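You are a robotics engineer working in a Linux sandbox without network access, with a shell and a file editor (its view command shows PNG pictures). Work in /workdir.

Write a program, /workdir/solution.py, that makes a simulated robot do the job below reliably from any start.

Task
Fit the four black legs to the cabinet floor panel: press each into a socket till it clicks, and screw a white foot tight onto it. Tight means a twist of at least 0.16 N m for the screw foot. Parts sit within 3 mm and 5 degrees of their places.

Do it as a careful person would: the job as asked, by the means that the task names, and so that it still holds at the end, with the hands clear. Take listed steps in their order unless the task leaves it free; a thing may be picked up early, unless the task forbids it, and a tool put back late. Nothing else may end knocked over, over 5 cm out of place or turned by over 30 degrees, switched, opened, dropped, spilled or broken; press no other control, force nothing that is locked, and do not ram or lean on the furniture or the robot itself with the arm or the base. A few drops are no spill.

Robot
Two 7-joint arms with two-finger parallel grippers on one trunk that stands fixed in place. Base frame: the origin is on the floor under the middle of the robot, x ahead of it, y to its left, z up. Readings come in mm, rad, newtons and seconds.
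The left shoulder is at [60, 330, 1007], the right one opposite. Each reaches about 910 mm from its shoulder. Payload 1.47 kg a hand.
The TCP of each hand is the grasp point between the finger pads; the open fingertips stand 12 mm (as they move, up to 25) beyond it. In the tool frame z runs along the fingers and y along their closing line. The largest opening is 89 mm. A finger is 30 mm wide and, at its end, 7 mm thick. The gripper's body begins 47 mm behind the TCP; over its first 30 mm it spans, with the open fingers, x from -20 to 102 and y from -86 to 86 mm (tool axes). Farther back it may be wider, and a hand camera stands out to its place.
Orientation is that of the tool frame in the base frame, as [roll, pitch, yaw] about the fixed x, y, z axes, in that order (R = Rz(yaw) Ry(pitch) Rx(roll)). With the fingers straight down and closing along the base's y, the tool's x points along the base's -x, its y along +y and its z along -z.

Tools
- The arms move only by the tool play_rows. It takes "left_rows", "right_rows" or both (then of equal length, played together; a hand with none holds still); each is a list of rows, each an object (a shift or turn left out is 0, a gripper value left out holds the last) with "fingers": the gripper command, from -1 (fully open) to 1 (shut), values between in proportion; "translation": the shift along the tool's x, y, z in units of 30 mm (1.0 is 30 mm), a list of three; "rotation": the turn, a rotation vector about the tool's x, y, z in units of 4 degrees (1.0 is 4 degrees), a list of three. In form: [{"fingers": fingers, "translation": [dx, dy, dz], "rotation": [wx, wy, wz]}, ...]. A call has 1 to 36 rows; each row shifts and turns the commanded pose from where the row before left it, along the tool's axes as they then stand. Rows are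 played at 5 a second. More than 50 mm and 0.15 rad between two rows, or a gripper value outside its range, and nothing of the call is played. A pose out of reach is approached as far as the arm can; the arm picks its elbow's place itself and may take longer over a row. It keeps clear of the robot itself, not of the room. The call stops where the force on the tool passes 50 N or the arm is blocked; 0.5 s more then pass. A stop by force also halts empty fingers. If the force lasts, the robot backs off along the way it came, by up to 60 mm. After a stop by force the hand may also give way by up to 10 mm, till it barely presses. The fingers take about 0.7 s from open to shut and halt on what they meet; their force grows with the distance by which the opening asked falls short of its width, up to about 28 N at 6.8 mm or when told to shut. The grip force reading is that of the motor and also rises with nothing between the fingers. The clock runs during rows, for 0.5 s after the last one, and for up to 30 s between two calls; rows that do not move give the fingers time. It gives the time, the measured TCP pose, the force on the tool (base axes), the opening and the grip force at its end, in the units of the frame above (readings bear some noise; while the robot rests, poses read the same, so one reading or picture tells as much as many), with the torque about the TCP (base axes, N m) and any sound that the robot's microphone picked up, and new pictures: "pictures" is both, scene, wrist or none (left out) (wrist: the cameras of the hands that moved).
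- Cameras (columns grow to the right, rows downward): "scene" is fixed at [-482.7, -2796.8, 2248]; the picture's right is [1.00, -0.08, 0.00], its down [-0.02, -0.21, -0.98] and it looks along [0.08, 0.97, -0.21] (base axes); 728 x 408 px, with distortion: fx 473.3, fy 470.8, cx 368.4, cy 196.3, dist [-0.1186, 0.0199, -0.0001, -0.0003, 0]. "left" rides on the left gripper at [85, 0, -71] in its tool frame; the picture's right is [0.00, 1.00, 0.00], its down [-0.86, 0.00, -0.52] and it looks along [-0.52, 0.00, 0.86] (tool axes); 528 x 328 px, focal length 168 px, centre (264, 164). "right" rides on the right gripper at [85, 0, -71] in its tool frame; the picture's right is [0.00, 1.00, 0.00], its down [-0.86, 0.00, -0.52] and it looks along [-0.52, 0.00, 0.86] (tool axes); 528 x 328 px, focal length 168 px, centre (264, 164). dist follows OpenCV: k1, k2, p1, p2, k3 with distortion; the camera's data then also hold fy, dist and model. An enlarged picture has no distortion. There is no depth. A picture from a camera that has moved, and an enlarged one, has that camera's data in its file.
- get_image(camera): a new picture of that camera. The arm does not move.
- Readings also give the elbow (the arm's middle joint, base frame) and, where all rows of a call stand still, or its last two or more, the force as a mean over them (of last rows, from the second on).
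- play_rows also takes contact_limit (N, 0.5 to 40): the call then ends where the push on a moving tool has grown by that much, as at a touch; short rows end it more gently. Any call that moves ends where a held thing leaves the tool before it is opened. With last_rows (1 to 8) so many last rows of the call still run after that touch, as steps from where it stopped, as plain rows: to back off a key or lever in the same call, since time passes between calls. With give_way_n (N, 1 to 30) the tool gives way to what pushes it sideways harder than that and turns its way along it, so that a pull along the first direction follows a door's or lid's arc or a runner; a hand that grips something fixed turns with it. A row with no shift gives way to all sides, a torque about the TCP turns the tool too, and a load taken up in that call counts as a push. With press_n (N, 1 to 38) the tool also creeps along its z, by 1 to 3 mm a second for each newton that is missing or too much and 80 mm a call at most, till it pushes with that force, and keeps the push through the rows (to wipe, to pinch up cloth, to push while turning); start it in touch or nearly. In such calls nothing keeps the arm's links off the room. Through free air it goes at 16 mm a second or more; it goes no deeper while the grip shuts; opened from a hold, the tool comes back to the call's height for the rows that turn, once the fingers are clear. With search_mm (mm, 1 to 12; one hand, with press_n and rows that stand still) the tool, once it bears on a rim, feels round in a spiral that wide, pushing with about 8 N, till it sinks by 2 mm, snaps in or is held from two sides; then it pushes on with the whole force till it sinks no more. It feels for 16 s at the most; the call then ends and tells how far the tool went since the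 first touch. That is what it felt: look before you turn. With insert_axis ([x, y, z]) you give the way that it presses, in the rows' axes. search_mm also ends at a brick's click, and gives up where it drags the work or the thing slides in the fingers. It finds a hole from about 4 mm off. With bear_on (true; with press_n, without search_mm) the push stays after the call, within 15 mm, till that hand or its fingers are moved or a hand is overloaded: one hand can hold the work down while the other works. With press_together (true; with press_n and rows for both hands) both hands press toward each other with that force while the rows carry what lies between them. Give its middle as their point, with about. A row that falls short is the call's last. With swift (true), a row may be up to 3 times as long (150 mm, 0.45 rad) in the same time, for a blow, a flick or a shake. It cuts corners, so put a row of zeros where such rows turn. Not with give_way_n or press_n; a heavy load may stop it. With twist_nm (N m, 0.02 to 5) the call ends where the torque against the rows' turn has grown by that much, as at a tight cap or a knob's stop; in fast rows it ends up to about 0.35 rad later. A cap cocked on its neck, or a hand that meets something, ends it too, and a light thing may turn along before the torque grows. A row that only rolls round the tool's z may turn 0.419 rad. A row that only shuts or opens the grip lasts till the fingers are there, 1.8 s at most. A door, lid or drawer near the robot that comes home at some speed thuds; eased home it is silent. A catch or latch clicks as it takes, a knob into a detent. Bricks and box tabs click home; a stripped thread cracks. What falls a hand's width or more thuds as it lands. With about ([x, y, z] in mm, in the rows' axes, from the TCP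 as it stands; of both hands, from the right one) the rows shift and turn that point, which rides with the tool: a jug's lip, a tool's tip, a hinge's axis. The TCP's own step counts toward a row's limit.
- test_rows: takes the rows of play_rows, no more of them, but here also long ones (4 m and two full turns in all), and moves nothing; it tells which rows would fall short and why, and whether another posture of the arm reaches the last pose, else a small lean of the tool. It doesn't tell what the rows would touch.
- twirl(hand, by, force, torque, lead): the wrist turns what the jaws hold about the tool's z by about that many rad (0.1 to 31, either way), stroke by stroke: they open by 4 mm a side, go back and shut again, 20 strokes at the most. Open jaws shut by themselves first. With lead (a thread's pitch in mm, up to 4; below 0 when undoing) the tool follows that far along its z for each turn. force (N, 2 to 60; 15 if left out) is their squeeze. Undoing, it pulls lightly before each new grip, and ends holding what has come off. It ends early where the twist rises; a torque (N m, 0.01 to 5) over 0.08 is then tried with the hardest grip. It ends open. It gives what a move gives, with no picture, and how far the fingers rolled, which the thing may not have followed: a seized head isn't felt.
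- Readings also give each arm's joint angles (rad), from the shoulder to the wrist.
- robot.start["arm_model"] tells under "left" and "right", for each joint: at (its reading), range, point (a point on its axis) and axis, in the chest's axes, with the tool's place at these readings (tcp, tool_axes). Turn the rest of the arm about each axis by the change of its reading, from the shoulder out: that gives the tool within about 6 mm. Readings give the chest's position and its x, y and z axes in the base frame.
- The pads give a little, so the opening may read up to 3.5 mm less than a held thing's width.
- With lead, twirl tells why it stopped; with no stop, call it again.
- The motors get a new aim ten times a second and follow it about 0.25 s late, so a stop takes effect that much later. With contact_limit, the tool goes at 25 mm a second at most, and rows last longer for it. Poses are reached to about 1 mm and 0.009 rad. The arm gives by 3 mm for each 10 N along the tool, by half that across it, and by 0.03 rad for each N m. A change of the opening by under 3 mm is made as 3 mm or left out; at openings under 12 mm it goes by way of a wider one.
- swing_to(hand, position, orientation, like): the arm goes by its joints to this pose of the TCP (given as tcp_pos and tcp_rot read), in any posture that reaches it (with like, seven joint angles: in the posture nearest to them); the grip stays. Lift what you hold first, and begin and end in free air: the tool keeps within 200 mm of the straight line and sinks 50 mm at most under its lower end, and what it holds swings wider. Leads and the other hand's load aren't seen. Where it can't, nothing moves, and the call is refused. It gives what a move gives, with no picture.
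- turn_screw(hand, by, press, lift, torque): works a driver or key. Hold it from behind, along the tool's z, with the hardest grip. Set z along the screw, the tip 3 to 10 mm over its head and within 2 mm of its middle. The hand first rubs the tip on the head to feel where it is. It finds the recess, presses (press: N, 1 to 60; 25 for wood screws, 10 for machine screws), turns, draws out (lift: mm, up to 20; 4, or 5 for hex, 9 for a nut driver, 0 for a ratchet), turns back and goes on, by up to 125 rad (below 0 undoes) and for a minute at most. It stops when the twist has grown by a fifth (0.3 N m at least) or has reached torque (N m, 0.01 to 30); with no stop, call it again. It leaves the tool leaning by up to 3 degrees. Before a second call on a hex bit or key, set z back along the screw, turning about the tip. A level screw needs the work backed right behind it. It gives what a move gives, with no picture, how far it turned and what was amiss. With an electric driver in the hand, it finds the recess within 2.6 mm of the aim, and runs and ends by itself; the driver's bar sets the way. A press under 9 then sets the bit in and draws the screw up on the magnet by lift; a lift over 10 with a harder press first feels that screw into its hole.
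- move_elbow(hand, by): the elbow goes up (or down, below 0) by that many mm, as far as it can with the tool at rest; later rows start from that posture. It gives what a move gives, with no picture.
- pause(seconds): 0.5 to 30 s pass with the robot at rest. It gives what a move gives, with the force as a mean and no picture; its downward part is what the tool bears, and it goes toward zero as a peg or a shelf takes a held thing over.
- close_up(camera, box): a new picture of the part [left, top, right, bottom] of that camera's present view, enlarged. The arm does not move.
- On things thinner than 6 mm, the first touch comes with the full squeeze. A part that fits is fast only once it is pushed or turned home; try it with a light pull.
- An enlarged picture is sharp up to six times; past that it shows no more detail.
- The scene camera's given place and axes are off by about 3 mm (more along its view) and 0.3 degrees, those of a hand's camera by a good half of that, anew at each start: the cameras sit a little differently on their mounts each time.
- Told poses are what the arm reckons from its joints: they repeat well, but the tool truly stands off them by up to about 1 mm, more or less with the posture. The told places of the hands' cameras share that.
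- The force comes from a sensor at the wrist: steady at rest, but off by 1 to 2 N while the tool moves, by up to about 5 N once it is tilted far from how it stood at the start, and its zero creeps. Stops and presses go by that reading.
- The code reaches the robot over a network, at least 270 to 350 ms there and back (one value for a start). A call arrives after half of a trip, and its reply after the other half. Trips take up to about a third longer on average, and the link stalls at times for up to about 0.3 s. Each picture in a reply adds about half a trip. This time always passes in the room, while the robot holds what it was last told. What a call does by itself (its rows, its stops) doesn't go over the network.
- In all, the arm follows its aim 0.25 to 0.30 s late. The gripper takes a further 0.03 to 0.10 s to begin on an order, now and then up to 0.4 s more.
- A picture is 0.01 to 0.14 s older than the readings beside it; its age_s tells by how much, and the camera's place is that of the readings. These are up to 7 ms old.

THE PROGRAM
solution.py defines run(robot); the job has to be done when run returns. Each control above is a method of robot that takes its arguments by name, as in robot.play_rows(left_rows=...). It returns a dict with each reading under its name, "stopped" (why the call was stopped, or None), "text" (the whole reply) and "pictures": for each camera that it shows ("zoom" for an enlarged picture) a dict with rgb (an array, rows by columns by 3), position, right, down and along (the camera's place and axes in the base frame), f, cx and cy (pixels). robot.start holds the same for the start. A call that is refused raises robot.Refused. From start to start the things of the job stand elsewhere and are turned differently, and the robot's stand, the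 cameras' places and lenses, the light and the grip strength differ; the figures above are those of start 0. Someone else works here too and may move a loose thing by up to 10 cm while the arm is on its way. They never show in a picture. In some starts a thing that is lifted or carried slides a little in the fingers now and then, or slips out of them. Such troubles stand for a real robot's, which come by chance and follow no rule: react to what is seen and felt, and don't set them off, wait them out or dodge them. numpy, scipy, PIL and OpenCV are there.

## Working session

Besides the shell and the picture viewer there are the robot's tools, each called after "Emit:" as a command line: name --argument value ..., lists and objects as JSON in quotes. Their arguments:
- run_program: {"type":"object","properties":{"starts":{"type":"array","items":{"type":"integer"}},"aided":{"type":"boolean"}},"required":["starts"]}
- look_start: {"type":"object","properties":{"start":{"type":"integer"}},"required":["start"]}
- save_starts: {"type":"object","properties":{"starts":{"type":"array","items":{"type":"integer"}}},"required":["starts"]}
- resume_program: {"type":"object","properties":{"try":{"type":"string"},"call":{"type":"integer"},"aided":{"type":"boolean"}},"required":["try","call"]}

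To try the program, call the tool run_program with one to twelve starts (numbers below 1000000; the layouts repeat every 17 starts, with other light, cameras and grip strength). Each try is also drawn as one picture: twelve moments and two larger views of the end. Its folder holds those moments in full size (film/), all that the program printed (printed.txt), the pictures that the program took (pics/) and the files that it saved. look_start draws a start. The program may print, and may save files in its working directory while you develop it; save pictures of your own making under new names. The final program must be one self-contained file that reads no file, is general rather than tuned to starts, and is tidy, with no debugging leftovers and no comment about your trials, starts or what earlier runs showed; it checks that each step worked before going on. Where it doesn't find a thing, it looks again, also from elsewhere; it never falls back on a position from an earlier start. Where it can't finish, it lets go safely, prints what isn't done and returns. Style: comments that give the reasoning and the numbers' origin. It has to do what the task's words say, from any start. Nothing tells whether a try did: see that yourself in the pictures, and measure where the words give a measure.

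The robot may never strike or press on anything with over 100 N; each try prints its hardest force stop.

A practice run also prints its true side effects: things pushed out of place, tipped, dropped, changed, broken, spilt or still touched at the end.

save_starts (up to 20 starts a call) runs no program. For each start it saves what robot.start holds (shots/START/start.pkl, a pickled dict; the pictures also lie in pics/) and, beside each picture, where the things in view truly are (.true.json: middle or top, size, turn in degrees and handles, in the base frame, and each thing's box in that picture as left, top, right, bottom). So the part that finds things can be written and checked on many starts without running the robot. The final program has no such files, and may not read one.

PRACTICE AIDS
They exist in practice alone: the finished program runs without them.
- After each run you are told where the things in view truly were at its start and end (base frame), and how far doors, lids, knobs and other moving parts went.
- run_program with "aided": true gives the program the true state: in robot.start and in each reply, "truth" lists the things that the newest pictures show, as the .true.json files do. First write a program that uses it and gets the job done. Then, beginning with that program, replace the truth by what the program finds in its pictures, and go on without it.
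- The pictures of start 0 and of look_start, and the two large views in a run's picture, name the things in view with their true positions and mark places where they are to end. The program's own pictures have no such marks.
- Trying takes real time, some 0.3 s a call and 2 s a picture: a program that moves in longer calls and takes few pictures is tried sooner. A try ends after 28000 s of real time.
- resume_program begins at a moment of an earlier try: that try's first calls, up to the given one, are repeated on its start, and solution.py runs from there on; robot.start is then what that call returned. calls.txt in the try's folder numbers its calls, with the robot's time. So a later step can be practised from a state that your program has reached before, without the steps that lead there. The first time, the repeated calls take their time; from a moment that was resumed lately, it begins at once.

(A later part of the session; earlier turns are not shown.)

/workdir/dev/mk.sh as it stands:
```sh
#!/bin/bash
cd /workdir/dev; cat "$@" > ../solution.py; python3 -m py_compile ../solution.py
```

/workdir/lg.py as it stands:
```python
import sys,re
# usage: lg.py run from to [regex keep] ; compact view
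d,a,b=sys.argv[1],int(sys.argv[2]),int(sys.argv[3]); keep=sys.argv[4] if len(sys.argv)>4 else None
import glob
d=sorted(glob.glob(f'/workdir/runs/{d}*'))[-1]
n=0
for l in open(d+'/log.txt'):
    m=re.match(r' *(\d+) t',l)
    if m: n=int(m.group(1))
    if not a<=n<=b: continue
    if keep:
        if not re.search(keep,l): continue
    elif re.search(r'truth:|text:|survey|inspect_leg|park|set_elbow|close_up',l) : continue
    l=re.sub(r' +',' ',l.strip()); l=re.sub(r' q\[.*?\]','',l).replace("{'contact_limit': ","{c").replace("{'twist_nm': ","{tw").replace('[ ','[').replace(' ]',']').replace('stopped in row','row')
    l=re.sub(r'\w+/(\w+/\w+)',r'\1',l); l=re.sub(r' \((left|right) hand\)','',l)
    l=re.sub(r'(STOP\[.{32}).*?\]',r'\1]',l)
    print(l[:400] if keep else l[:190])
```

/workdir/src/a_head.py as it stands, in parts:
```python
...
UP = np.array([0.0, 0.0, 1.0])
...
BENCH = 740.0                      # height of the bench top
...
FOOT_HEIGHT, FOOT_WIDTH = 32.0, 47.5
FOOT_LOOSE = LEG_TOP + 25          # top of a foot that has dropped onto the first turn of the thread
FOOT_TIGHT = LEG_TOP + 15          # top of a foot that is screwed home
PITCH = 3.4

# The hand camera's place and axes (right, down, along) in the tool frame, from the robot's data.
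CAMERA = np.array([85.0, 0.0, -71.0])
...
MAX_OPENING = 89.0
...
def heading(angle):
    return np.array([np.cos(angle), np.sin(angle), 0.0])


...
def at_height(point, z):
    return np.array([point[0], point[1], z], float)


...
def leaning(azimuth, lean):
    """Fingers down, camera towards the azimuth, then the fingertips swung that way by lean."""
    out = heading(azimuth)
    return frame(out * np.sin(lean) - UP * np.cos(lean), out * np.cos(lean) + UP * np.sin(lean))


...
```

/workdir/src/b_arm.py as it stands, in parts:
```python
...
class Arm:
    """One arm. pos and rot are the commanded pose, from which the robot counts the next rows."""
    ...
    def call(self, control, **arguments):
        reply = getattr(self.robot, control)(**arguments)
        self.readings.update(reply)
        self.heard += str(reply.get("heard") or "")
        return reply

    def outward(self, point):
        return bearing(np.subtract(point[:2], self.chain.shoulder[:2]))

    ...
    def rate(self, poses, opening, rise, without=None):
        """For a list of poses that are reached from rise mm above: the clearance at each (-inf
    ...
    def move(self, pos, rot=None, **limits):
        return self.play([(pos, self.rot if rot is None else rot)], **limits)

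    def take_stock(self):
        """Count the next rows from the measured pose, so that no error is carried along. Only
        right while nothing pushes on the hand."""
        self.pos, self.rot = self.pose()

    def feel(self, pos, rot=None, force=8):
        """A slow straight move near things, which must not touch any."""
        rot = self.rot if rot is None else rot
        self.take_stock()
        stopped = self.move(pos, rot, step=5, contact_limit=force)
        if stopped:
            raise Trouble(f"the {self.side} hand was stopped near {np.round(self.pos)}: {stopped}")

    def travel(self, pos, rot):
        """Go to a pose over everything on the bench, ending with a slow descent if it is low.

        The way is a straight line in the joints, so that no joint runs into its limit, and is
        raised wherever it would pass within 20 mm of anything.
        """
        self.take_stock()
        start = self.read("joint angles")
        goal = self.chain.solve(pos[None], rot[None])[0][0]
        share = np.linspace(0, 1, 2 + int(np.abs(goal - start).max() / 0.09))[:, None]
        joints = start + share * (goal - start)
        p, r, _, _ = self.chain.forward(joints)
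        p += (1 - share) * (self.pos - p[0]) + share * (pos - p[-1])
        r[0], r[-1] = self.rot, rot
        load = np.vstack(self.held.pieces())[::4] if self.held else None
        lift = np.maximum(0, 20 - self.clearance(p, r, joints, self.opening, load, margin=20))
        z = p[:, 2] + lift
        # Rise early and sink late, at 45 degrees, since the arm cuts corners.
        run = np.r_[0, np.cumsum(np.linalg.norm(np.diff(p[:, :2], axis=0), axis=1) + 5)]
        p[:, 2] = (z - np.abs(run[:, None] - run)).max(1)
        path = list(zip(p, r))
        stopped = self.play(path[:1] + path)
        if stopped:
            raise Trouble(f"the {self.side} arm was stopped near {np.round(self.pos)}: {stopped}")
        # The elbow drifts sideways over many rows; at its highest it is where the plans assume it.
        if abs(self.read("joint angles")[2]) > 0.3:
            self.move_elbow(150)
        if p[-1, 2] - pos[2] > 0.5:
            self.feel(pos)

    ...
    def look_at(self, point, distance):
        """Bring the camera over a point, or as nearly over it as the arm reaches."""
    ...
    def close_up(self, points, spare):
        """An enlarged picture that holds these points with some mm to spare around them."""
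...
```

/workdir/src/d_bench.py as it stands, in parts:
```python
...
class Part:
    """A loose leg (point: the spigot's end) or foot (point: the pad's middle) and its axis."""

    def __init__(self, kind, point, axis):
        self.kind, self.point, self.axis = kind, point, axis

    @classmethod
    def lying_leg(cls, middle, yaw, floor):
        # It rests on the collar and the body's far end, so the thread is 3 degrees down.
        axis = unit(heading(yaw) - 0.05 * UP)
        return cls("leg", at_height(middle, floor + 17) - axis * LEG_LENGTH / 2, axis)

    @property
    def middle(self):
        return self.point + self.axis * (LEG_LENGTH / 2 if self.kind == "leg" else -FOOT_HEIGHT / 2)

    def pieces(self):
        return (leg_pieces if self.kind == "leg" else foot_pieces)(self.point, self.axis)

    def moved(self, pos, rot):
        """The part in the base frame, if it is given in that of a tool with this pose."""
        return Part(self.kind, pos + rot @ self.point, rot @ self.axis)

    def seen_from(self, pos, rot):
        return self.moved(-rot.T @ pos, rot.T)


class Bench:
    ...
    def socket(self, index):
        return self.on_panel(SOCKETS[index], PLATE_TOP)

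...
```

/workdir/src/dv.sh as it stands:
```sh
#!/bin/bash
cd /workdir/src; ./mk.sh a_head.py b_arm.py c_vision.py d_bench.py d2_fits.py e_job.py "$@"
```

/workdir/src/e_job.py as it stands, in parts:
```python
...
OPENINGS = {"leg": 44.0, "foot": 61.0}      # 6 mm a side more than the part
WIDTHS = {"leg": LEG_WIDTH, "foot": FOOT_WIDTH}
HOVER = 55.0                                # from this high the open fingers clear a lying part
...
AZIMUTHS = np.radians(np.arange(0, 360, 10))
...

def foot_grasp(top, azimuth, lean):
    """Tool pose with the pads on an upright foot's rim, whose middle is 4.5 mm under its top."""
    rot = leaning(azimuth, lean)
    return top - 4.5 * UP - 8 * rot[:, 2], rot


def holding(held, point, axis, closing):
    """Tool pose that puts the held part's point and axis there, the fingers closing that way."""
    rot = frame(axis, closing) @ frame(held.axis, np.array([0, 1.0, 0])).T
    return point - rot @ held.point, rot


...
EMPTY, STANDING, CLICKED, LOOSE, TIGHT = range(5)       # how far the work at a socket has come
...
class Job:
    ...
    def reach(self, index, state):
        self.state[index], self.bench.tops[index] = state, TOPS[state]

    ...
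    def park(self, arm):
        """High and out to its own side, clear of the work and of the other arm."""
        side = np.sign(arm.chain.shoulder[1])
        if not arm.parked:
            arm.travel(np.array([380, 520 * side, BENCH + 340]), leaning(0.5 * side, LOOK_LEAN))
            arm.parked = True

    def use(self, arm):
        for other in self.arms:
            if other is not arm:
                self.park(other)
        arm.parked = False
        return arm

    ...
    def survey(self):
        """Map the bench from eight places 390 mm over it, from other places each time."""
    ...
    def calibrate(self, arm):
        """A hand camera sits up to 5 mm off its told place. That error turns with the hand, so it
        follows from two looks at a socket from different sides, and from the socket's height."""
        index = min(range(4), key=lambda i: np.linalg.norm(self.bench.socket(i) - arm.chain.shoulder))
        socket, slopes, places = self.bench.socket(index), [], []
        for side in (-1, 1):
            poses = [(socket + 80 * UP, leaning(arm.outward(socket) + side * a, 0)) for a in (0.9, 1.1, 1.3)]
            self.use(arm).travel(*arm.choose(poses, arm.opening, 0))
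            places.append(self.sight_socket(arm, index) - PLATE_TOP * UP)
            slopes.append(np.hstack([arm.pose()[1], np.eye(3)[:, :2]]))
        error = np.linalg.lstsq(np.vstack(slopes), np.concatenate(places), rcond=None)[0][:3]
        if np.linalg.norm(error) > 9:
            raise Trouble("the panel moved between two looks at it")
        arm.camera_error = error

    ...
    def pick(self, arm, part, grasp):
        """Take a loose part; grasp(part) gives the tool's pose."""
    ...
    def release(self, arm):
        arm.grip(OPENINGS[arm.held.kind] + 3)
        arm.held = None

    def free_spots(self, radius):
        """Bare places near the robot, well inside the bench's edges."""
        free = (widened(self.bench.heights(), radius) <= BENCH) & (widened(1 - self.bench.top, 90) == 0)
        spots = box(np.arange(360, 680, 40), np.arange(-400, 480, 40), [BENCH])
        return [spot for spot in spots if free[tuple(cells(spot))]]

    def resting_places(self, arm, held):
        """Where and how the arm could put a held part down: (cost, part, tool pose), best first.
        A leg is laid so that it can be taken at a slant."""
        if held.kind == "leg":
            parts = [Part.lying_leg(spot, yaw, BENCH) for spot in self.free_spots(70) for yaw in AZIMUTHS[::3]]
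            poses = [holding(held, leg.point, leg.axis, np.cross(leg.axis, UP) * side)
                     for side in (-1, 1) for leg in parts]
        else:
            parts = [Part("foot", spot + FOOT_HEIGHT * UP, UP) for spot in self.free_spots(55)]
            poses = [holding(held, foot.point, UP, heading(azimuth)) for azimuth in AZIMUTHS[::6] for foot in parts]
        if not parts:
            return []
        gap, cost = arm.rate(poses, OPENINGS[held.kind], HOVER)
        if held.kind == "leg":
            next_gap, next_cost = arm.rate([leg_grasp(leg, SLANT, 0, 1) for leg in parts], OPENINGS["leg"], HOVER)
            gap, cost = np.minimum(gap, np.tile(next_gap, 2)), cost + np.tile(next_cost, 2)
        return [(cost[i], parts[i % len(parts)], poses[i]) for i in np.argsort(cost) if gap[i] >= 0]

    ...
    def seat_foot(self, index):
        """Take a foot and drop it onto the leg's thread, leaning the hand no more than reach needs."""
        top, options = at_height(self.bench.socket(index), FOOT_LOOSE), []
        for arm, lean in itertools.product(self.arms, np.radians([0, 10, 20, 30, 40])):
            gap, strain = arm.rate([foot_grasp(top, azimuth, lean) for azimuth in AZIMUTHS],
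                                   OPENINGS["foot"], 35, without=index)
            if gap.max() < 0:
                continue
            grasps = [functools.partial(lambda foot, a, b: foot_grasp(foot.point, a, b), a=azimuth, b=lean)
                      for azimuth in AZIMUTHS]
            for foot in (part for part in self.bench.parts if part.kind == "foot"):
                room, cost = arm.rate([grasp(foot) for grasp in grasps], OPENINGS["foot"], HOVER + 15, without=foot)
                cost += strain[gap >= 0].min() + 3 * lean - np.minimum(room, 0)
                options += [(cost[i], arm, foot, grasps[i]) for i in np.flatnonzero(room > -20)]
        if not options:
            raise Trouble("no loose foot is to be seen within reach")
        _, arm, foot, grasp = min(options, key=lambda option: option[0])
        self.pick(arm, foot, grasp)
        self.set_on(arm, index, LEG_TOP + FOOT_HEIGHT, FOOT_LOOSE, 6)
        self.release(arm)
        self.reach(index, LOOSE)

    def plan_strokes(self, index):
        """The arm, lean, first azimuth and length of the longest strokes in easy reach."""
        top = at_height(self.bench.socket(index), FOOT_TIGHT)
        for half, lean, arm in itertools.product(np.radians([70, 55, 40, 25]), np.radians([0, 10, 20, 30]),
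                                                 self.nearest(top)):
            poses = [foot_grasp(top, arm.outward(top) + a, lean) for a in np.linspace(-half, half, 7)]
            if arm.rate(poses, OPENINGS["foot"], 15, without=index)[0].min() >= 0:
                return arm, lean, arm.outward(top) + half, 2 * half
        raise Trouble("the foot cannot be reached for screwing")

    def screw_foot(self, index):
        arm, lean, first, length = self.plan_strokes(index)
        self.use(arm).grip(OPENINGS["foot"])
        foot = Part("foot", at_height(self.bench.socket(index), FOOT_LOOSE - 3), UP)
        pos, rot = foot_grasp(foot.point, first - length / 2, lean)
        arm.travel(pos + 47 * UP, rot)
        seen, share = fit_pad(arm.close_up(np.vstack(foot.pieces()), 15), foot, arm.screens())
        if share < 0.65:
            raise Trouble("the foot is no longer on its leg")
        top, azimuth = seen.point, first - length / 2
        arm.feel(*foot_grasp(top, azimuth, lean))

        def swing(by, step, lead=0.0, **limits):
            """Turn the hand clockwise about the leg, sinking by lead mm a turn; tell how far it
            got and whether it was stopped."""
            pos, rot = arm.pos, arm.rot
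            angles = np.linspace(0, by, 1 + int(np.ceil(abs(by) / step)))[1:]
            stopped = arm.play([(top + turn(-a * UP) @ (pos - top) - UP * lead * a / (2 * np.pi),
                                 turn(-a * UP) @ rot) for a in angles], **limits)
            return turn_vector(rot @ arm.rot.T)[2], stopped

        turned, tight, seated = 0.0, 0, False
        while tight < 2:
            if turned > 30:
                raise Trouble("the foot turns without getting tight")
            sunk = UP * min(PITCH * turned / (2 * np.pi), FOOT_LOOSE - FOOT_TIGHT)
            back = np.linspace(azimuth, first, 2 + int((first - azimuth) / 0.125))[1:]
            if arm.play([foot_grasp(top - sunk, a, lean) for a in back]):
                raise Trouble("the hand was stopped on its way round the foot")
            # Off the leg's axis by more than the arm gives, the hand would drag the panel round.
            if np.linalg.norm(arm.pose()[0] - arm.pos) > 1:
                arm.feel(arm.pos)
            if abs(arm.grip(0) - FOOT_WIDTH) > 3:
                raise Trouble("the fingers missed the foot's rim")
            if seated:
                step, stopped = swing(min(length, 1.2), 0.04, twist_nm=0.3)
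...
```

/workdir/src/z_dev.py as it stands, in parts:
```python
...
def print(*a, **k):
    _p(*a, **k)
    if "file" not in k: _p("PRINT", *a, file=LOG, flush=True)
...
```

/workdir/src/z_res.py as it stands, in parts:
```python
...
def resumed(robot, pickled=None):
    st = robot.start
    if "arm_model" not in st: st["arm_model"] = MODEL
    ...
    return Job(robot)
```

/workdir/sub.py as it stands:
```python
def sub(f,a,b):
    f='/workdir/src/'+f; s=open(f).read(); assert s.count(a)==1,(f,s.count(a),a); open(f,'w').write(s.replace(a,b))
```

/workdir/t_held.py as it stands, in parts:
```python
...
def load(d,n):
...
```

```bash
cd /workdir; python3 lg.py 023_start16 215 262 | head -60; cat src/x1.py; cat src/mk.sh; python3 - <<'E'
import json,glob
f=sorted(glob.glob('/workdir/shots/*/pics/*left*.true.json'))[0]
d=json.load(open(f)); print(str(d)[:900])
E
```

```text
215 t434 l press_leg/call3 5 {c3} p[643. 119.5 884.8] lean15 az-20 F[0.4 0.6 0.6] Tz-0.02 w0.0 STOP[row 5: the force on the tool cha]
216 t435 l press_leg/call3 1 p[642.8 119.3 884.8] lean15 az-20 F[0.7 1.2 4.2] Tz-0.04 w0.0
217 t436 l press_leg/call3 1 p[643.5 119.3 884.7] lean15 az-20 F[0.1 1.1 7.] Tz-0.03 w0.0
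218 t437 l press_leg/call3 1 p[643.4 119.2 884.6] lean15 az-20 F[0.2 1.4 9.8] Tz-0.03 w0.0
219 t438 l press_leg/call3 1 p[643.8 118.7 884.5] lean16 az-20 F[0.2 1.7 13.6] Tz-0.04 w0.0
220 t440 l press_leg/call3 1 p[643.7 118.5 884.4] lean16 az-20 F[0.4 1.1 16.3] Tz-0.03 w0.0
221 t441 l press_leg/call3 1 p[644.1 117.6 884.2] lean16 az-20 F[1.1 0.3 19.6] Tz-0.02 w0.0
222 t442 l press_leg/call3 1 p[643.4 119.3 883.4] lean16 az-20 F[-3.8 5.4 23.1] Tz-0.09 w0.0 HEARD[snap]
223 t443 l press_leg/call3 1 p[643.3 119.4 883.4] lean16 az-20 F[-1.7 2.9 26.2] Tz-0.03 w0.0
224 t444 l press_leg/call3 1 p[643.2 119.4 883.4] lean16 az-20 F[-0.4 3.2 28.6] Tz-0.05 w0.0
225 t445 l press_leg/call3 1 p[643.1 119.5 883.4] lean16 az-20 F[-1. 3.1 32.7] Tz-0.02 w0.0
226 t446 l press_leg/call3 1 p[643.1 119.5 883.4] lean16 az-20 F[-1.3 2.6 35.] Tz0.00 w0.0
227 t447 l press_leg/call3 1 p[643. 119.6 883.4] lean17 az-20 F[-0.2 1.4 38.5] Tz0.01 w0.0
228 t448 l press_leg/call3 1 p[643. 119.6 883.4] lean17 az-20 F[-1.2 2.4 41.4] Tz0.01 w0.0
229 t449 l press_leg/call3 1 p[643. 119.6 883.4] lean17 az-20 F[-2.2 3.3 44.4] Tz0.00 w0.0
230 t450 l press_leg/call3 1 p[642.6 120. 883.5] lean17 az-20 F[-0.9 2.2 45.4] Tz0.00 w0.0
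231 t451 l press_leg/call3 1 p[642.5 120.1 883.5] lean17 az-20 F[0. 0.8 44.7] Tz0.01 w0.0
232 t452 l press_leg/call3 1 p[642.5 120.1 883.5] lean17 az-20 F[-0.4 1.3 46.3] Tz0.01 w0.0
233 t454 l press_leg/call3 7 p[641.7 119.8 908.4] lean15 az-20 F[0.6 0.6 0.] Tz-0.03 w0.0
234 t456 l move_elbow/call3 move_elbow {'by': 150} p[642.1 120.1 909.3] lean15 az-20 F[0.3 0. 0.3] Tz-0.01 w0.0
236 t464 r grip/call3 1 p[379.3 -518.2 1081.3] lean14 az-29 F[0.6 0.3 0.1] Tz-0.03 w61.1
237 t470 r travel/call3 23 p[778.8 -221.6 830.4] lean10 az10 F[0.2 0.3 0.2] Tz-0.01 w61.1
fit#30 sight/fit_pad change[-0.84, -1.2, 0.07] share 1.00 mid[779.2 -223.2 772.1]
239 t472 r pick/call3 1 p[777.7 -223.8 820.8] lean10 az10 F[0.2 0.4 0.2] Tz-0.01 w61.1
240 t475 r feel/call3 10 {c8} p[777.7 -223.3 775.4] lean10 az10 F[0.2 0.1 0.5] Tz-0.01 w61.1
241 t477 r grip/call3 1 p[777.8 -223.1 775.4] lean10 az10 F[-0.1 0.3 0.4] Tz-0.02 w46.8
242 t478 r pick/call3 2 p[778. -222.8 800.5] lean10 az10 F[0.2 -0.4 0.] Tz0.01 w46.8
243 t481 r travel/call3 8 p[760. -98.4 912.4] lean10 az20 F[0.2 0. 0.] Tz0.00 w46.8
fit#31 set_on/sight_held change[0.03, 0.6, 0.24, -0.0, -0.0] share 1.00 mid[761.5 -98.5 908.8]
fit#32 sight_socket/sight_socket change[-2.77, 1.52, 1.23, -0.01] share 1.00 mid[759. -96.1 797.]
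246 t484 r feel/call3 3 {c8} p[757.1 -96. 901.6] lean10 az20 F[0.3 0.3 0.5] Tz-0.02 w46.8
247 t485 r feel/call3 1 {c8} p[758. -96.4 896.4] lean10 az20 F[0.1 0. 0.7] Tz-0.01 w46.8
248 t487 r set_on/call3 6 {c6} p[757.4 -96.3 884.4] lean10 az20 F[-1.2 -0.5 0.9] Tz0.00 w46.8
249 t488 r grip/call3 1 p[757.4 -96.3 884.5] lean10 az20 F[0. 0.1 0.5] Tz-0.01 w63.7
250 t490 r grip/call3 1 p[757.4 -96.3 884.4] lean10 az20 F[0. 0.2 0.5] Tz-0.01 w60.3
251 t492 r travel/call3 9 p[755. -96.9 927.8] lean30 az19 F[0.1 0.6 0.1] Tz-0.05 w60.3
fit#33 screw_foot/fit_pad change[0.22, 0.15, 2.87] share 1.00 mid[759.2 -95.9 880.9]
253 t496 r feel/call3 9 {c8} p[755.4 -97. 882.4] lean30 az19 F[0.1 0.3 -0.6] Tz-0.02 w60.3
254 t499 r screw_foot/call3 10 p[759.3 -100. 882.2] lean30 az88 F[-0.6 -0.1 0.9] Tz-0.06 w60.3
255 t500 r feel/call3 1 {c8} p[759.2 -100.1 883.5] lean30 az88 F[-0.5 -0.4 0.8] Tz-0.04 w60.3
256 t502 r grip/call3 1 p[758.9 -100.1 884.] lean30 az88 F[-0.8 0.1 0.7] Tz-0.01 w46.8
257 t507 r screw_foot/call3 20 {tw0.1} p[756.6 -92.5 882.7] lean30 az-52 F[1.1 0.5 1.9] Tz-0.08 w46.8
258 t508 r grip/call3 1 p[756.9 -92.5 881.9] lean30 az-52 F[1.1 0.5 -0.5] Tz-0.09 w60.8
259 t513 r screw_foot/call3 20 p[758.6 -99.9 881.9] lean30 az88 F[-0.7 -0.1 0.9] Tz-0.05 w60.8
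260 t514 r grip/call3 1 p[758.8 -100.1 882.3] lean30 az88 F[0.3 -0.3 1.] Tz-0.02 w47.6
261 t519 r screw_foot/call3 20 {tw0.1} p[756.5 -92.5 881.4] lean30 az-52 F[0. -0.4 1.9] Tz-0.10 w47.6
262 t520 r grip/call3 1 p[756.5 -92.3 880.3] lean30 az-52 F[0.6 0.4 -0.3] Tz-0.06 w60.8
def run(robot):
    job = resumed(robot); L, R = job.arms
    B = job.bench; B.clutter[:] = BENCH + 40; B.middle = np.array([645, -85.]); job.reach(0, STANDING)
    L.move(L.pos + 40 * UP); job.use(R)
    for lean, az, elbow in ((15, 10, 0), (35, 10, 0), (15, 10, -120)):
        rot = leaning(np.radians(az), np.radians(lean)); pos = np.array([707, -195.5, LEG_TOP + 1]) - rot @ [-15, 0, fingertip(0)]
        R.travel(pos + 25 * UP, rot); R.grip(0)
        if elbow: R.call("move_elbow", hand="right", by=elbow)
        R.feel(pos + 6 * UP); rest = R.read("force"); R.move(pos - 4 * UP, step=2, contact_limit=3)
        for _ in range(30):
            push = R.read("force") - rest; log("   lag", R.pos - R.pose()[0], push)
            if push[2] > 46 or R.move(R.pos + at_height(0.3 * push, -2.5)): break
        R.move(at_height(R.pose()[0], pos[2] + 25), step=10)
#!/bin/bash
cd /workdir/src; cat "$@" > ../solution.py; python3 -m py_compile ../solution.py
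{'time_s': 0.0, 'things': [{'name': 'cabinet leg', 'centre': [673.0, 210.0, 757.0], 'size': [37.0, 37.0, 94.0], 'yaw': -102.0, 'tilt': 93, 'foot_top_z': [733.0, 781.0], 'box': [265, 194, 278, 226]}, {'name': 'cabinet leg', 'centre': [575.0, 242.0, 757.0], 'size': [37.0, 37.0, 94.0], 'yaw': 91.0, 'tilt': 93, 'foot_top_z': [737.0, 778.0], 'box': [266, 173, 307, 189]}, {'name': 'cabinet leg', 'centre': [451.0, 174.0, 757.0], 'size': [37.0, 37.0, 94.0], 'yaw': 152.0, 'tilt': 93, 'foot_top_z': [737.0, 778.0], 'box': [240, 106, 272, 153]}, {'name': 'cabinet leg', 'centre': [741.0, 262.0, 757.0], 'size': [37.0, 37.0, 94.0], 'yaw': 7.0, 'tilt': 93, 'foot_top_z': [733.0, 781.0], 'box': [272, 220, 306, 234]}, {'name': 'screw foot', 'centre': [702.0, -252.0, 756.0], 'size': [48.0, 48.0, 32.0], 'yaw': -53.0, 'tilt': 0, 'foot_top_z': [740.0, 772.0], 'box': [89, 209, 115, 228]}, {'name': 'screw foot',
```

```bash
cd /workdir; sed -n 232,240p runs/023_start16/calls.txt | cut -c1-150; cat > src/x1.py <<'E'
import random
def things(arm, name):
    T = arm.call("get_image", camera="scene")["truth"]
    return [t for t in T if t["name"] == name]
_play = Arm.play
SLIP = [None]
def play(self, path, **k):
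    if SLIP[0] is not None and self.held and len(path) > 3 and not k:
        n = max(2, int(len(path) * SLIP[0])); SLIP[0] = None
        oc = self.call
        def c(control, **a):
            rows = a[self.side + "_rows"]; i = min(len(rows) - 1, n - 1)
            rows[i]["fingers"] = 1 - 2 * (WIDTHS[self.held.kind] + 5) / MAX_OPENING
            return oc(control, **a)
        self.call = c
        try: _play(self, path)
        finally: del self.call
        return "slipped"
    return _play(self, path, **k)
Arm.play = play
def run(robot):
    job = resumed(robot); L, R = job.arms
    B = job.bench; B.middle = np.array([695, 15.])
    for i in range(4): job.reach(i, CLICKED)
    job.survey(); rng = np.random.default_rng()
    for k in range(14):
        feet = [t for t in things(R, "screw foot") if t["tilt"] < 4 and t["centre"][2] < 780]
        B.parts = [Part("foot", np.array(t["centre"]) + 16 * UP, UP) for t in feet]
        if not feet: break
        before = [t["centre"] for t in things(R, "screw foot")]
        SLIP[0] = rng.uniform(0.1, 1)
        try: job.seat_foot(int(rng.integers(4)))
        except Trouble as e: print(str(e)[:70])
        for a in job.arms:
            a.take_stock()
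            if a.held: job.release(a); a.move(a.pos + 60 * UP); a.call("pause", seconds=2)
        for t in things(R, "screw foot"):
            if t["centre"] not in before: print("   ->", t["centre"], t["tilt"], t["yaw"])
    job.park(L); job.park(R)
E
src/dv.sh z_dev.py z_res.py x1.py
```

```text
232 452.1 s play_rows
233 454.3 s play_rows
234 456.2 s move_elbow
235 462.7 s play_rows
236 464.4 s play_rows
237 470.2 s play_rows
238 470.5 s close_up
239 471.9 s play_rows
240 474.8 s play_rows
```

Emit:
resume_program --try "023_start16" --call 234 --aided true

```text
start 16: the program crashed; ended at 510 s after 22 calls; force stops 0; side effects: none; picture: runs/024_start16/film.png
truly, at the start (base frame, mm): cabinet leg middle [512.0, 189.0, 757.0], turned -169.0 degrees; cabinet leg middle [655.0, 232.0, 757.0], turned -71.0 degrees; cabinet leg middle [518.0, 327.0, 757.0], turned -112.0 degrees; cabinet leg middle [818.0, 273.0, 757.0], turned -128.0 degrees; screw foot middle [600.0, -197.0, 756.0], turned 3.0 degrees; screw foot middle [683.0, -233.0, 756.0], turned -5.0 degrees; screw foot middle [778.0, -222.0, 756.0], turned -69.0 degrees; screw foot middle [519.0, -275.0, 756.0], turned -148.0 degrees; blue pipe stub middle [630.0, 395.0, 780.0], turned -90.0 degrees; red pipe stub middle [680.0, 395.0, 780.0], turned -90.0 degrees; blue pipe stub middle [630.0, 445.0, 780.0], turned -90.0 degrees; red pipe stub middle [680.0, 445.0, 780.0], turned -90.0 degrees; pipe block middle [655.0, 445.0, 752.0], turned -90.0 degrees; blue pipe stub middle [630.0, 495.0, 780.0], turned -90.0 degrees; pressure gauge middle [750.0, 405.0, 757.0], turned -90.0 degrees; red pipe stub middle [680.0, 495.0, 780.0], turned -90.0 degrees
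truly, at the end (base frame, mm): cabinet leg middle [633.0, -95.0, 809.0], turned 100.0 degrees; cabinet leg middle [633.0, 125.0, 809.0], turned 70.0 degrees; cabinet leg middle [757.0, 125.0, 809.0], turned -134.0 degrees; cabinet leg middle [757.0, -95.0, 809.0], turned 107.0 degrees; screw foot middle [600.0, -197.0, 756.0], turned 3.0 degrees; screw foot middle [683.0, -233.0, 756.0], turned -5.0 degrees; screw foot middle [778.0, -222.0, 756.0], turned -69.0 degrees; screw foot middle [519.0, -275.0, 756.0], turned -148.0 degrees; blue pipe stub middle [630.0, 495.0, 780.0], turned -90.0 degrees; blue pipe stub middle [630.0, 445.0, 780.0], turned -90.0 degrees; blue pipe stub middle [630.0, 395.0, 780.0], turned -90.0 degrees; pipe block middle [655.0, 445.0, 752.0], turned -90.0 degrees
Traceback (most recent call last):
  File "solution.py", line 1331, in run
    job.survey(); rng = np.random.default_rng()
    ~~~~~~~~~~^^
  File "solution.py", line 855, in survey
    self.calibrate(arm)
    ~~~~~~~~~~~~~~^^^^^
  File "solution.py", line 1293, in calibrate
    _cal(self, arm); log("      CAMERA", arm.side, arm.camera_error)
    ~~~~^^^^^^^^^^^
  File "solution.py", line 873, in calibrate
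    self.use(arm).travel(*arm.choose(poses, arm.opening, 0))
                          ~~~~~~~~~~^^^^^^^^^^^^^^^^^^^^^^^
  File "solution.py", line 230, in choose
    raise Trouble(f"the {self.side} hand has no room or reach near {np.round(poses[0][0])}")
<run_path>.Trouble: the right hand has no room or reach near [635. -96. 841.]
```

```bash
cd /workdir; grep CAMERA runs/023_start16/log.txt; python3 - <<'E'
from sub import sub
sub('e_job.py','poses = [(socket + 80 * UP, leaning(arm.outward(socket) + side * a, 0)) for a in (0.9, 1.1, 1.3)]','poses = [(at_height(socket, self.bench.tops[index] + 63), leaning(arm.outward(socket) + side * a, 0))\n                     for a in (0.9, 1.1, 1.3)]')
E
src/dv.sh z_dev.py z_res.py x1.py
```

```text
      CAMERA right [ 1.2 -0.1 -0.1]
      CAMERA left [ 1.1 -0.6 -0.8]
```

Emit:
resume_program --try "023_start16" --call 234 --aided true

```text
start 16: the program ran to its end; ended at 657 s after 92 calls; force stops 0; side effects: wj foot0 on the floor; picture: runs/025_start16/film.png
truly, at the start (base frame, mm): cabinet leg middle [512.0, 189.0, 757.0], turned -169.0 degrees; cabinet leg middle [655.0, 232.0, 757.0], turned -71.0 degrees; cabinet leg middle [518.0, 327.0, 757.0], turned -112.0 degrees; cabinet leg middle [818.0, 273.0, 757.0], turned -128.0 degrees; screw foot middle [600.0, -197.0, 756.0], turned 3.0 degrees; screw foot middle [683.0, -233.0, 756.0], turned -5.0 degrees; screw foot middle [778.0, -222.0, 756.0], turned -69.0 degrees; screw foot middle [519.0, -275.0, 756.0], turned -148.0 degrees; blue pipe stub middle [630.0, 395.0, 780.0], turned -90.0 degrees; red pipe stub middle [680.0, 395.0, 780.0], turned -90.0 degrees; blue pipe stub middle [630.0, 445.0, 780.0], turned -90.0 degrees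; red pipe stub middle [680.0, 445.0, 780.0], turned -90.0 degrees; pipe block middle [655.0, 445.0, 752.0], turned -90.0 degrees; blue pipe stub middle [630.0, 495.0, 780.0], turned -90.0 degrees; pressure gauge middle [750.0, 405.0, 757.0], turned -90.0 degrees; red pipe stub middle [680.0, 495.0, 780.0], turned -90.0 degrees
truly, at the end (base frame, mm): 
the left arm was stopped near [759. 125. 913.]: slipped
   -> [532.0, -267.0, 756.0] 0 -153.0
the right arm was stopped near [636. -97. 914.]: slipped
   -> [678.0, -244.0, 761.0] 74 94.0
the right arm was stopped near [636. -96. 914.]: slipped
   -> [969.0, -189.0, 21.0] 75 84.0
the right arm was stopped near [636. -97. 914.]: slipped
```

View /workdir/runs/025_start16/film.png

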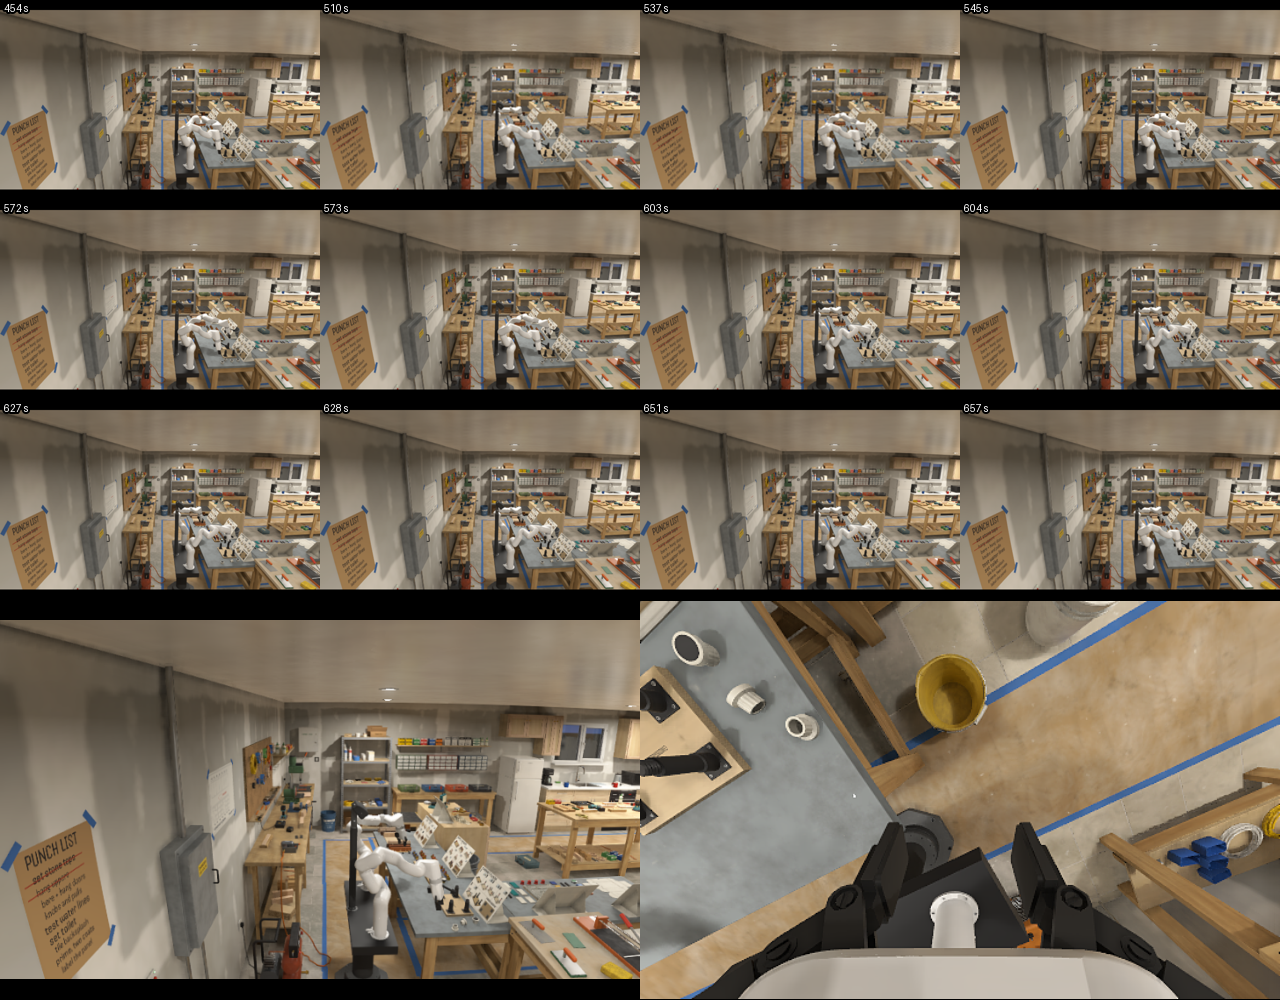

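```bash
cd /workdir; python3 lg.py 025_start16 24 92 | grep -v get_image | cut -c1-150 | head -50; python3 lg.py 023_start8 96 104 '.' | cut -c1-420 | grep -v "text:" | head -12
```

```text
fit#1 sight_socket/sight_socket change[1.01, -0.7, 1.45, 0.0] share 0.98 mid[636. -97.2 797.2]
25 t522 r calibrate/travel 23 p[635.4 -96.1 919.1] lean0 az74 F[0.4 -0.1 0.8] Tz0.00 w0.0
26 t524 r travel/move_elbow move_elbow {'by': 150} p[635.4 -96.3 919.5] lean0 az74 F[0. 0. 0.6] Tz0.00 w0.0
fit#2 sight_socket/sight_socket change[-1.27, 2.33, 1.4, -0.0] share 0.98 mid[634.7 -94.9 797.1]
CAMERA right [1.7 -0.2 -1.4]
29 t537 l calibrate/travel 27 p[636.7 126.9 919.9] lean0 az-71 F[0.7 0.9 0.3] Tz0.00 w0.0
fit#3 sight_socket/sight_socket change[0.91, -4.6, 3.02, 0.0] share 0.95 mid[635.3 121.5 798.8]
31 t543 l calibrate/travel 22 p[634.5 126.4 918.8] lean0 az32 F[0.4 0.5 0.2] Tz0.00 w0.0
fit#4 sight_socket/sight_socket change[-0.21, 2.78, 1.81, -0.0] share 0.93 mid[635.1 124.3 797.6]
CAMERA left [1.6 -0.7 -2.4]
35 t547 l pick/grip 1 p[634.5 126.6 918.8] lean0 az32 F[0.1 0.7 0.3] Tz0.00 w61.1
36 t553 l pick/travel 20 p[518.7 -273.2 831.6] lean20 az-50 F[0.4 0.8 0.2] Tz-0.04 w61.1
fit#5 sight/fit_pad change[0.63, -1.51, -1.75] share 1.00 mid[519.6 -276.5 770.3]
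38 t555 l seat_foot/pick 1 p[519.8 -274.5 821.] lean20 az-50 F[0.3 0.8 0.1] Tz-0.04 w61.1
39 t558 l pick/feel 10 {c8} p[517.8 -274.5 774.4] lean20 az-50 F[0.3 0.3 0.1] Tz-0.02 w61.1
40 t560 l pick/grip 1 p[517.7 -275. 774.7] lean20 az-50 F[0.3 0.8 0.5] Tz-0.03 w47.3
41 t561 l seat_foot/pick 2 p[517.8 -274.4 799.4] lean20 az-50 F[0.1 0.7 0.] Tz-0.03 w47.3
42 t566 l travel/c 18 p[758.9 124.3 912.] lean20 az-20 F[0.5 0.7 0.] Tz-0.04 w52.8
PRINT the left arm was stopped near [759. 125. 913.]: slipped
43 t568 l release/grip 1 p[758.8 124.2 912.2] lean20 az-20 F[0.5 0.8 0.] Tz-0.05 w63.7
44 t569 l 2 p[759. 124.6 971.9] lean20 az-20 F[0.3 0.8 -0.3] Tz-0.03 w63.7
45 t572 l pause p[759.1 124.6 972.4] lean20 az-20 F[0.3 0.8 0.3] Tz-0.04 w63.7
PRINT -> [532.0, -267.0, 756.0] 0 -153.0
50 t582 r pick/grip 1 p[379.1 -520.4 1078.1] lean14 az-29 F[0.3 -0.1 0.2] Tz0.00 w61.1
51 t587 r pick/travel 21 p[682.8 -232.8 830.3] lean0 az10 F[0.5 -0.3 0.5] Tz-0.01 w61.1
fit#6 sight/fit_pad change[0.43, -1.46, -1.12] share 1.00 mid[683.4 -234.5 770.9]
53 t589 r seat_foot/pick 1 p[682.8 -233.9 820.7] lean0 az10 F[0.3 -0.3 0.4] Tz-0.01 w61.1
54 t592 r pick/feel 10 {c8} p[683.2 -234.8 776.] lean0 az10 F[0.4 -0.6 0.6] Tz-0.01 w61.1
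55 t593 r pick/grip 1 p[683.8 -234.7 776.3] lean0 az10 F[0.5 -0.2 3.] Tz-0.01 w47.3
56 t594 r seat_foot/pick 2 p[683.3 -235.2 800.3] lean0 az10 F[-0.1 -0.5 -0.2] Tz-0.01 w47.3
57 t597 r travel/c 10 p[636.4 -96.8 914.8] lean0 az20 F[0.2 -0.3 0.5] Tz-0.01 w52.8
PRINT the right arm was stopped near [636. -97. 914.]: slipped
58 t599 r release/grip 1 p[636.3 -96.5 914.8] lean0 az20 F[0.2 -0.3 0.4] Tz-0.01 w64.0
59 t600 r 2 p[635.5 -96.8 974.7] lean0 az20 F[0.4 -0.5 0.5] Tz-0.01 w64.0
60 t603 r pause p[635.9 -96.9 974.8] lean0 az20 F[0.3 -0.1 0.5] Tz-0.01 w64.0
PRINT -> [678.0, -244.0, 761.0] 74 94.0
64 t606 r pick/grip 1 p[635.9 -96.9 974.8] lean0 az20 F[0.3 0. 0.4] Tz-0.01 w60.8
65 t610 r pick/travel 9 p[600. -196.3 852.8] lean0 az10 F[0. 0.1 0.8] Tz-0.01 w60.8
66 t611 r travel/feel 5 {c8} p[600.6 -196.1 830.3] lean0 az10 F[0.2 -0.3 0.7] Tz-0.01 w60.8
fit#7 sight/fit_pad change[0.85, -1.13, -1.11] share 1.00 mid[600.9 -198.1 770.9]
68 t613 r seat_foot/pick 1 p[600.9 -197.2 820.5] lean0 az10 F[0.4 -0.4 0.8] Tz-0.01 w60.8
69 t616 r pick/feel 10 {c8} p[601.6 -198.8 775.8] lean0 az10 F[0.3 0.1 0.7] Tz-0.01 w60.8
70 t618 r pick/grip 1 p[601.5 -198.7 775.9] lean0 az10 F[0.2 -0.2 0.9] Tz-0.01 w47.3
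71 t619 r seat_foot/pick 2 p[601.1 -198.5 800.3] lean0 az10 F[0.4 -0.2 0.2] Tz-0.01 w47.3
72 t622 r travel/c 8 p[637. -96.6 913.7] lean0 az20 F[0.2 -0.5 0.] Tz-0.01 w52.8 HEARD[thud]
PRINT the right arm was stopped near [636. -96. 914.]: slipped
73 t623 r release/grip 1 p[636.8 -96.1 913.8] lean0 az20 F[0.2 -0.5 0.5] Tz-0.01 w64.0 HEARD[thud]
74 t624 r 2 p[636. -96.3 974.] lean0 az20 F[0.6 -0.3 0.5] Tz-0.01 w64.0
75 t627 r pause p[636.2 -96.6 973.7] lean0 az20 F[0.5 -0.4 0.6] Tz-0.01 w64.0
PRINT -> [969.0, -189.0, 21.0] 75 84.0
96 t228 l grip/call3 1 p[498.1 145. 769.9] lean48 az29 F[-0.1 1. -2.] Tz-0.05 w31.8
97 t229 l pick/call3 2 p[498.1 144.4 794.7] lean48 az29 F[-0.1 0.6 -2.6] Tz-0.04 w31.8
98 t232 l travel/call3 30 p[530.3 175.6 852.2] lean37 az51 F[0. 0.2 -1.4] Tz0.01 w0.0 STOP[row 8: the held thing left the t]
PRINT Socket 2: the left arm was stopped near [530. 176. 852.]: row 8: the held thing left the tool; the commanded pose is now the measured one.
99 t233 l grip/call3 1 p[530. 175.8 851.9] lean37 az51 F[-0.1 0.3 -2.] Tz-0.01 w47.2
100 t240 l travel/call3 26 p[380.3 519.8 1079.7] lean14 az29 F[0.2 0.2 -0.7] Tz0.02 w47.2
101 t243 r travel/call3 11 p[358.4 -316.6 1040.7] lean14 az0 F[-0.1 -0.4 -0.3] Tz0.01 w0.0
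102 t0 r picture/call3 get_image p[358.4 -316.6 1040.7] lean14 az0 F[-0.1 -0.4 -0.3] Tz0.01 w0.0
103 t249 r travel/call3 14 p[653.1 -317.9 1041.9] lean14 az-0 F[0.1 -0.4 -0.3] Tz0.01 w0.0
104 t0 r picture/call3 get_image p[653.1 -317.9 1041.9] lean14 az-0 F[0.1 -0.4 -0.3] Tz0.01 w0.0
```

```bash
cd /workdir; python3 - <<'E'
from sub import sub
sub('d_bench.py','''    @property
    def middle(self):''','''    @classmethod
    def resting_foot(cls, middle, floor, tilt=0.0, yaw=0.0):
        """A foot whose axis is tilted from the vertical, towards the yaw."""
        foot = cls("foot", np.zeros(3), heading(yaw) * np.sin(tilt) + UP * np.cos(tilt))
        foot.point = at_height(middle - foot.middle[:2], floor - np.vstack(foot.pieces())[:, 2].min())
        return foot

    @property
    def middle(self):''')
sub('a_head.py','''PITCH = 3.4
''','''PITCH = 3.4
TIPPED = np.radians(74)            # tilt of a foot that lies on the edges of its rim and its hub
''')
sub('e_job.py','''def foot_grasp(top, azimuth, lean):
    """Tool pose with the pads on an upright foot's rim, whose middle is 4.5 mm under its top."""
    rot = leaning(azimuth, lean)
    return top - 4.5 * UP - 8 * rot[:, 2], rot
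''','''def foot_grasp(foot, azimuth, lean):
    """Tool pose with the pads on a foot's rim, whose middle is 4.5 mm from its pad. The lower the
    rim lies, the nearer to the fingers' end it is held: an upturned foot by their lowest corner."""
    rot = leaning(azimuth, lean)
    if foot.axis[2] < -0.5:
        return foot.point + 6.5 * UP - rot @ [-12 * np.sign(lean), 0, 20], rot
    return foot.point - 4.5 * foot.axis - rot[:, 2] * (8 if foot.upright else 12), rot
''')
sub('d_bench.py','''    def pieces(self):
        return (leg_pieces''','''    @property
    def upright(self):
        return self.axis[2] > 0.95

    def pieces(self):
        return (leg_pieces''')
sub('e_job.py','''        A leg is laid so that it can be taken at a slant."""
        if held.kind == "leg":
            parts = [Part.lying_leg(spot, yaw, BENCH) for spot in self.free_spots(70) for yaw in AZIMUTHS[::3]]
            poses = [holding(held, leg.point, leg.axis, np.cross(leg.axis, UP) * side)
                     for side in (-1, 1) for leg in parts]
        else:
            parts = [Part("foot", spot + FOOT_HEIGHT * UP, UP) for spot in self.free_spots(55)]
            poses = [holding(held, foot.point, UP, heading(azimuth)) for azimuth in AZIMUTHS[::6] for foot in parts]
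        if not parts:
            return []
''','''        A leg is laid so that it can be taken at a slant. A foot is stood up, or laid level if it
        is held by its other side; it then tips over onto its hub."""
        spots, yaws = self.free_spots(70), AZIMUTHS[::3]
        if not spots:
            return []
        if held.kind == "leg":
            parts = [Part.lying_leg(spot, yaw, BENCH) for spot in spots for yaw in yaws]
        else:
            tilt = 0 if held.axis[2] < 0 else np.pi / 2
            parts = [Part.resting_foot(spot[:2], BENCH, tilt, yaw) for spot in spots for yaw in yaws]
        poses = [holding(held, part.point, part.axis, heading(yaw + side * np.pi / 2))
                 for side in (-1, 1) for part, yaw in zip(parts, itertools.cycle(yaws))]
''')
sub('e_job.py','''        top, options = at_height(self.bench.socket(index), FOOT_LOOSE), []
        for arm, lean in itertools.product(self.arms, np.radians([0, 10, 20, 30, 40])):
            gap, strain = arm.rate([foot_grasp(top, azimuth, lean) for azimuth in AZIMUTHS],
                                   OPENINGS["foot"], 35, without=index)
            if gap.max() < 0:
                continue
            grasps = [functools.partial(lambda foot, a, b: foot_grasp(foot.point, a, b), a=azimuth, b=lean)
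                      for azimuth in AZIMUTHS]
            for foot in (part for part in self.bench.parts if part.kind == "foot"):''','''        seated, options = Part("foot", at_height(self.bench.socket(index), FOOT_LOOSE), UP), []
        for arm, lean in itertools.product(self.arms, np.radians([0, 10, 20, 30, 40])):
            grasps = [functools.partial(foot_grasp, azimuth=azimuth, lean=lean) for azimuth in AZIMUTHS]
            gap, strain = arm.rate([grasp(seated) for grasp in grasps], OPENINGS["foot"], 35, without=index)
            if gap.max() < 0:
                continue
            for foot in (part for part in self.bench.parts if part.kind == "foot" and part.upright):''')
sub('e_job.py','''            poses = [foot_grasp(top, arm.outward(top) + a, lean) for a in np.linspace(-half, half, 7)]''','''            poses = [foot_grasp(Part("foot", top, UP), arm.outward(top) + a, lean) for a in np.linspace(-half, half, 7)]''')
sub('e_job.py','pos, rot = foot_grasp(foot.point, first - length / 2, lean)','pos, rot = foot_grasp(foot, first - length / 2, lean)')
sub('e_job.py','arm.feel(*foot_grasp(top, azimuth, lean))','arm.feel(*foot_grasp(seen, azimuth, lean))')
sub('e_job.py','if arm.play([foot_grasp(top - sunk, a, lean) for a in back]):','if arm.play([foot_grasp(Part("foot", top - sunk, UP), a, lean) for a in back]):')
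sub('b_arm.py','[2]) > 0.3:','[2]) > 0.55:')
E
cat > src/x1.py <<'E'
def things(arm, name):
    T = arm.call("get_image", camera="scene")["truth"]
    return [t for t in T if t["name"] == name]
def tr(arm, p):
    T = arm.call("get_image", camera=arm.side)["truth"]
    t = min((t for t in T if t["name"] == "screw foot"), key=lambda t: np.linalg.norm(np.array(t["centre"]) - p))
    return t
SHOTS = []
def shoot(job, arm, foot, tag):
    arm.look_at(foot.middle, 250)
    t = tr(arm, foot.middle); print(tag, foot.middle, foot.axis, t["centre"], t["tilt"])
    pic = arm.close_up(np.vstack(foot.pieces()), 35)
    SHOTS.append(dict(pic=pic.__dict__, tag=tag, guess=foot.__dict__.copy(), truth=t)); pickle.dump(SHOTS, open("shots.pkl", "wb"))
    return t
def place(job, arm, tilt, spots, floor=BENCH):
    parts = [(Part.resting_foot(np.array(s[:2], float), floor, tilt, yaw), yaw) for s in spots for yaw in AZIMUTHS]
    poses = [holding(arm.held, p.point, p.axis, heading(yaw + side * np.pi / 2)) for side in (-1, 1) for p, yaw in parts]
    gap, cost = arm.rate(poses, 61, HOVER); i = np.where(gap >= 0, cost, 1e9).argmin(); print("place gap", gap[i])
    part, (pos, rot) = parts[i % len(parts)][0], poses[i]
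    arm.travel(pos + 25 * UP, rot); arm.move(pos - UP, step=3, contact_limit=4); job.release(arm); job.bench.parts.append(part)
    return part, parts[i % len(parts)][1]
def take(job, arm, foot, azimuths, leans):
    grasps = [functools.partial(foot_grasp, azimuth=a, lean=l) for a in azimuths for l in np.radians(leans)]
    gap, cost = arm.rate([g(foot) for g in grasps], 61, HOVER + 15, without=foot); i = np.where(gap >= 0, cost, 1e9 - gap.clip(-99)).argmin()
    print("take gap", gap[i], grasps[i].keywords); job.pick(arm, foot, grasps[i])
def run(robot):
    job = resumed(robot); L, R = job.arms
    R.camera_error = np.array([1.2, -.1, -.1]); L.camera_error = np.array([1.1, -.6, -.8])
    B = job.bench; B.middle = np.array([695, 15.])
    for i in range(4): job.reach(i, CLICKED)
    job.survey(); job.sight = lambda *a: None
    feet = sorted(B.parts, key=lambda p: p.point[0])
    for foot, spot, flip in zip(feet, [(440, -250), (480, -120), (520, -270)], (1, 0, 0)):
        t = tr(R, foot.middle) if 0 else None
        take(job, job.use(R), foot, AZIMUTHS, [45])
        part, yaw = place(job, R, np.pi / 2, [spot]); t = shoot(job, R, part, "side")
        B.parts.remove(part); part = Part.resting_foot(np.array(t["centre"][:2]), BENCH, TIPPED, yaw); B.parts.append(part)
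        if flip:
            take(job, R, part, [yaw], [50]) 
            part, yaw = place(job, R, np.radians(175), [spot]); t = shoot(job, R, part, "up")
    P = []
    _pic = Arm.picture
    def picture(self): p = _pic(self); P.append(p.__dict__); return p
    Arm.picture = picture; job.survey(); pickle.dump(P, open("survey.pkl", "wb"))
    print([p.middle for p in B.parts])
E
src/dv.sh z_dev.py z_res.py x1.py
```

```text
(no output)
```

Emit:
resume_program --try "023_start16" --call 234 --aided true

```text
start 16: the program crashed; ended at 584 s after 49 calls; force stops 0; side effects: none; picture: runs/026_start16/film.png
truly, at the start (base frame, mm): cabinet leg middle [512.0, 189.0, 757.0], turned -169.0 degrees; cabinet leg middle [655.0, 232.0, 757.0], turned -71.0 degrees; cabinet leg middle [518.0, 327.0, 757.0], turned -112.0 degrees; cabinet leg middle [818.0, 273.0, 757.0], turned -128.0 degrees; screw foot middle [600.0, -197.0, 756.0], turned 3.0 degrees; screw foot middle [683.0, -233.0, 756.0], turned -5.0 degrees; screw foot middle [778.0, -222.0, 756.0], turned -69.0 degrees; screw foot middle [519.0, -275.0, 756.0], turned -148.0 degrees; blue pipe stub middle [630.0, 395.0, 780.0], turned -90.0 degrees; red pipe stub middle [680.0, 395.0, 780.0], turned -90.0 degrees; blue pipe stub middle [630.0, 445.0, 780.0], turned -90.0 degrees; red pipe stub middle [680.0, 445.0, 780.0], turned -90.0 degrees; pipe block middle [655.0, 445.0, 752.0], turned -90.0 degrees; blue pipe stub middle [630.0, 495.0, 780.0], turned -90.0 degrees; pressure gauge middle [750.0, 405.0, 757.0], turned -90.0 degrees; red pipe stub middle [680.0, 495.0, 780.0], turned -90.0 degrees
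truly, at the end (base frame, mm): 
take gap 7.96715727594551 {'azimuth': np.float64(4.537856055185257), 'lean': np.float64(0.7853981633974483)}
place gap -7.122218030184968
side [ 440. -250.  764.] [1. 0. 0.] [433.0, -246.0, 761.0] 74
take gap -inf {'azimuth': np.float64(0.0), 'lean': np.float64(0.8726646259971648)}
place gap -34.77088728663989
Traceback (most recent call last):
  File "solution.py", line 1362, in run
    part, yaw = place(job, R, np.radians(175), [spot]); t = shoot(job, R, part, "up")
                                                            ~~~~~^^^^^^^^^^^^^^^^^^^^
  File "solution.py", line 1333, in shoot
    t = tr(arm, foot.middle); print(tag, foot.middle, foot.axis, t["centre"], t["tilt"])
  File "solution.py", line 1328, in tr
    t = min((t for t in T if t["name"] == "screw foot"), key=lambda t: np.linalg.norm(np.array(t["centre"]) - p))
ValueError: min() iterable argument is empty
```

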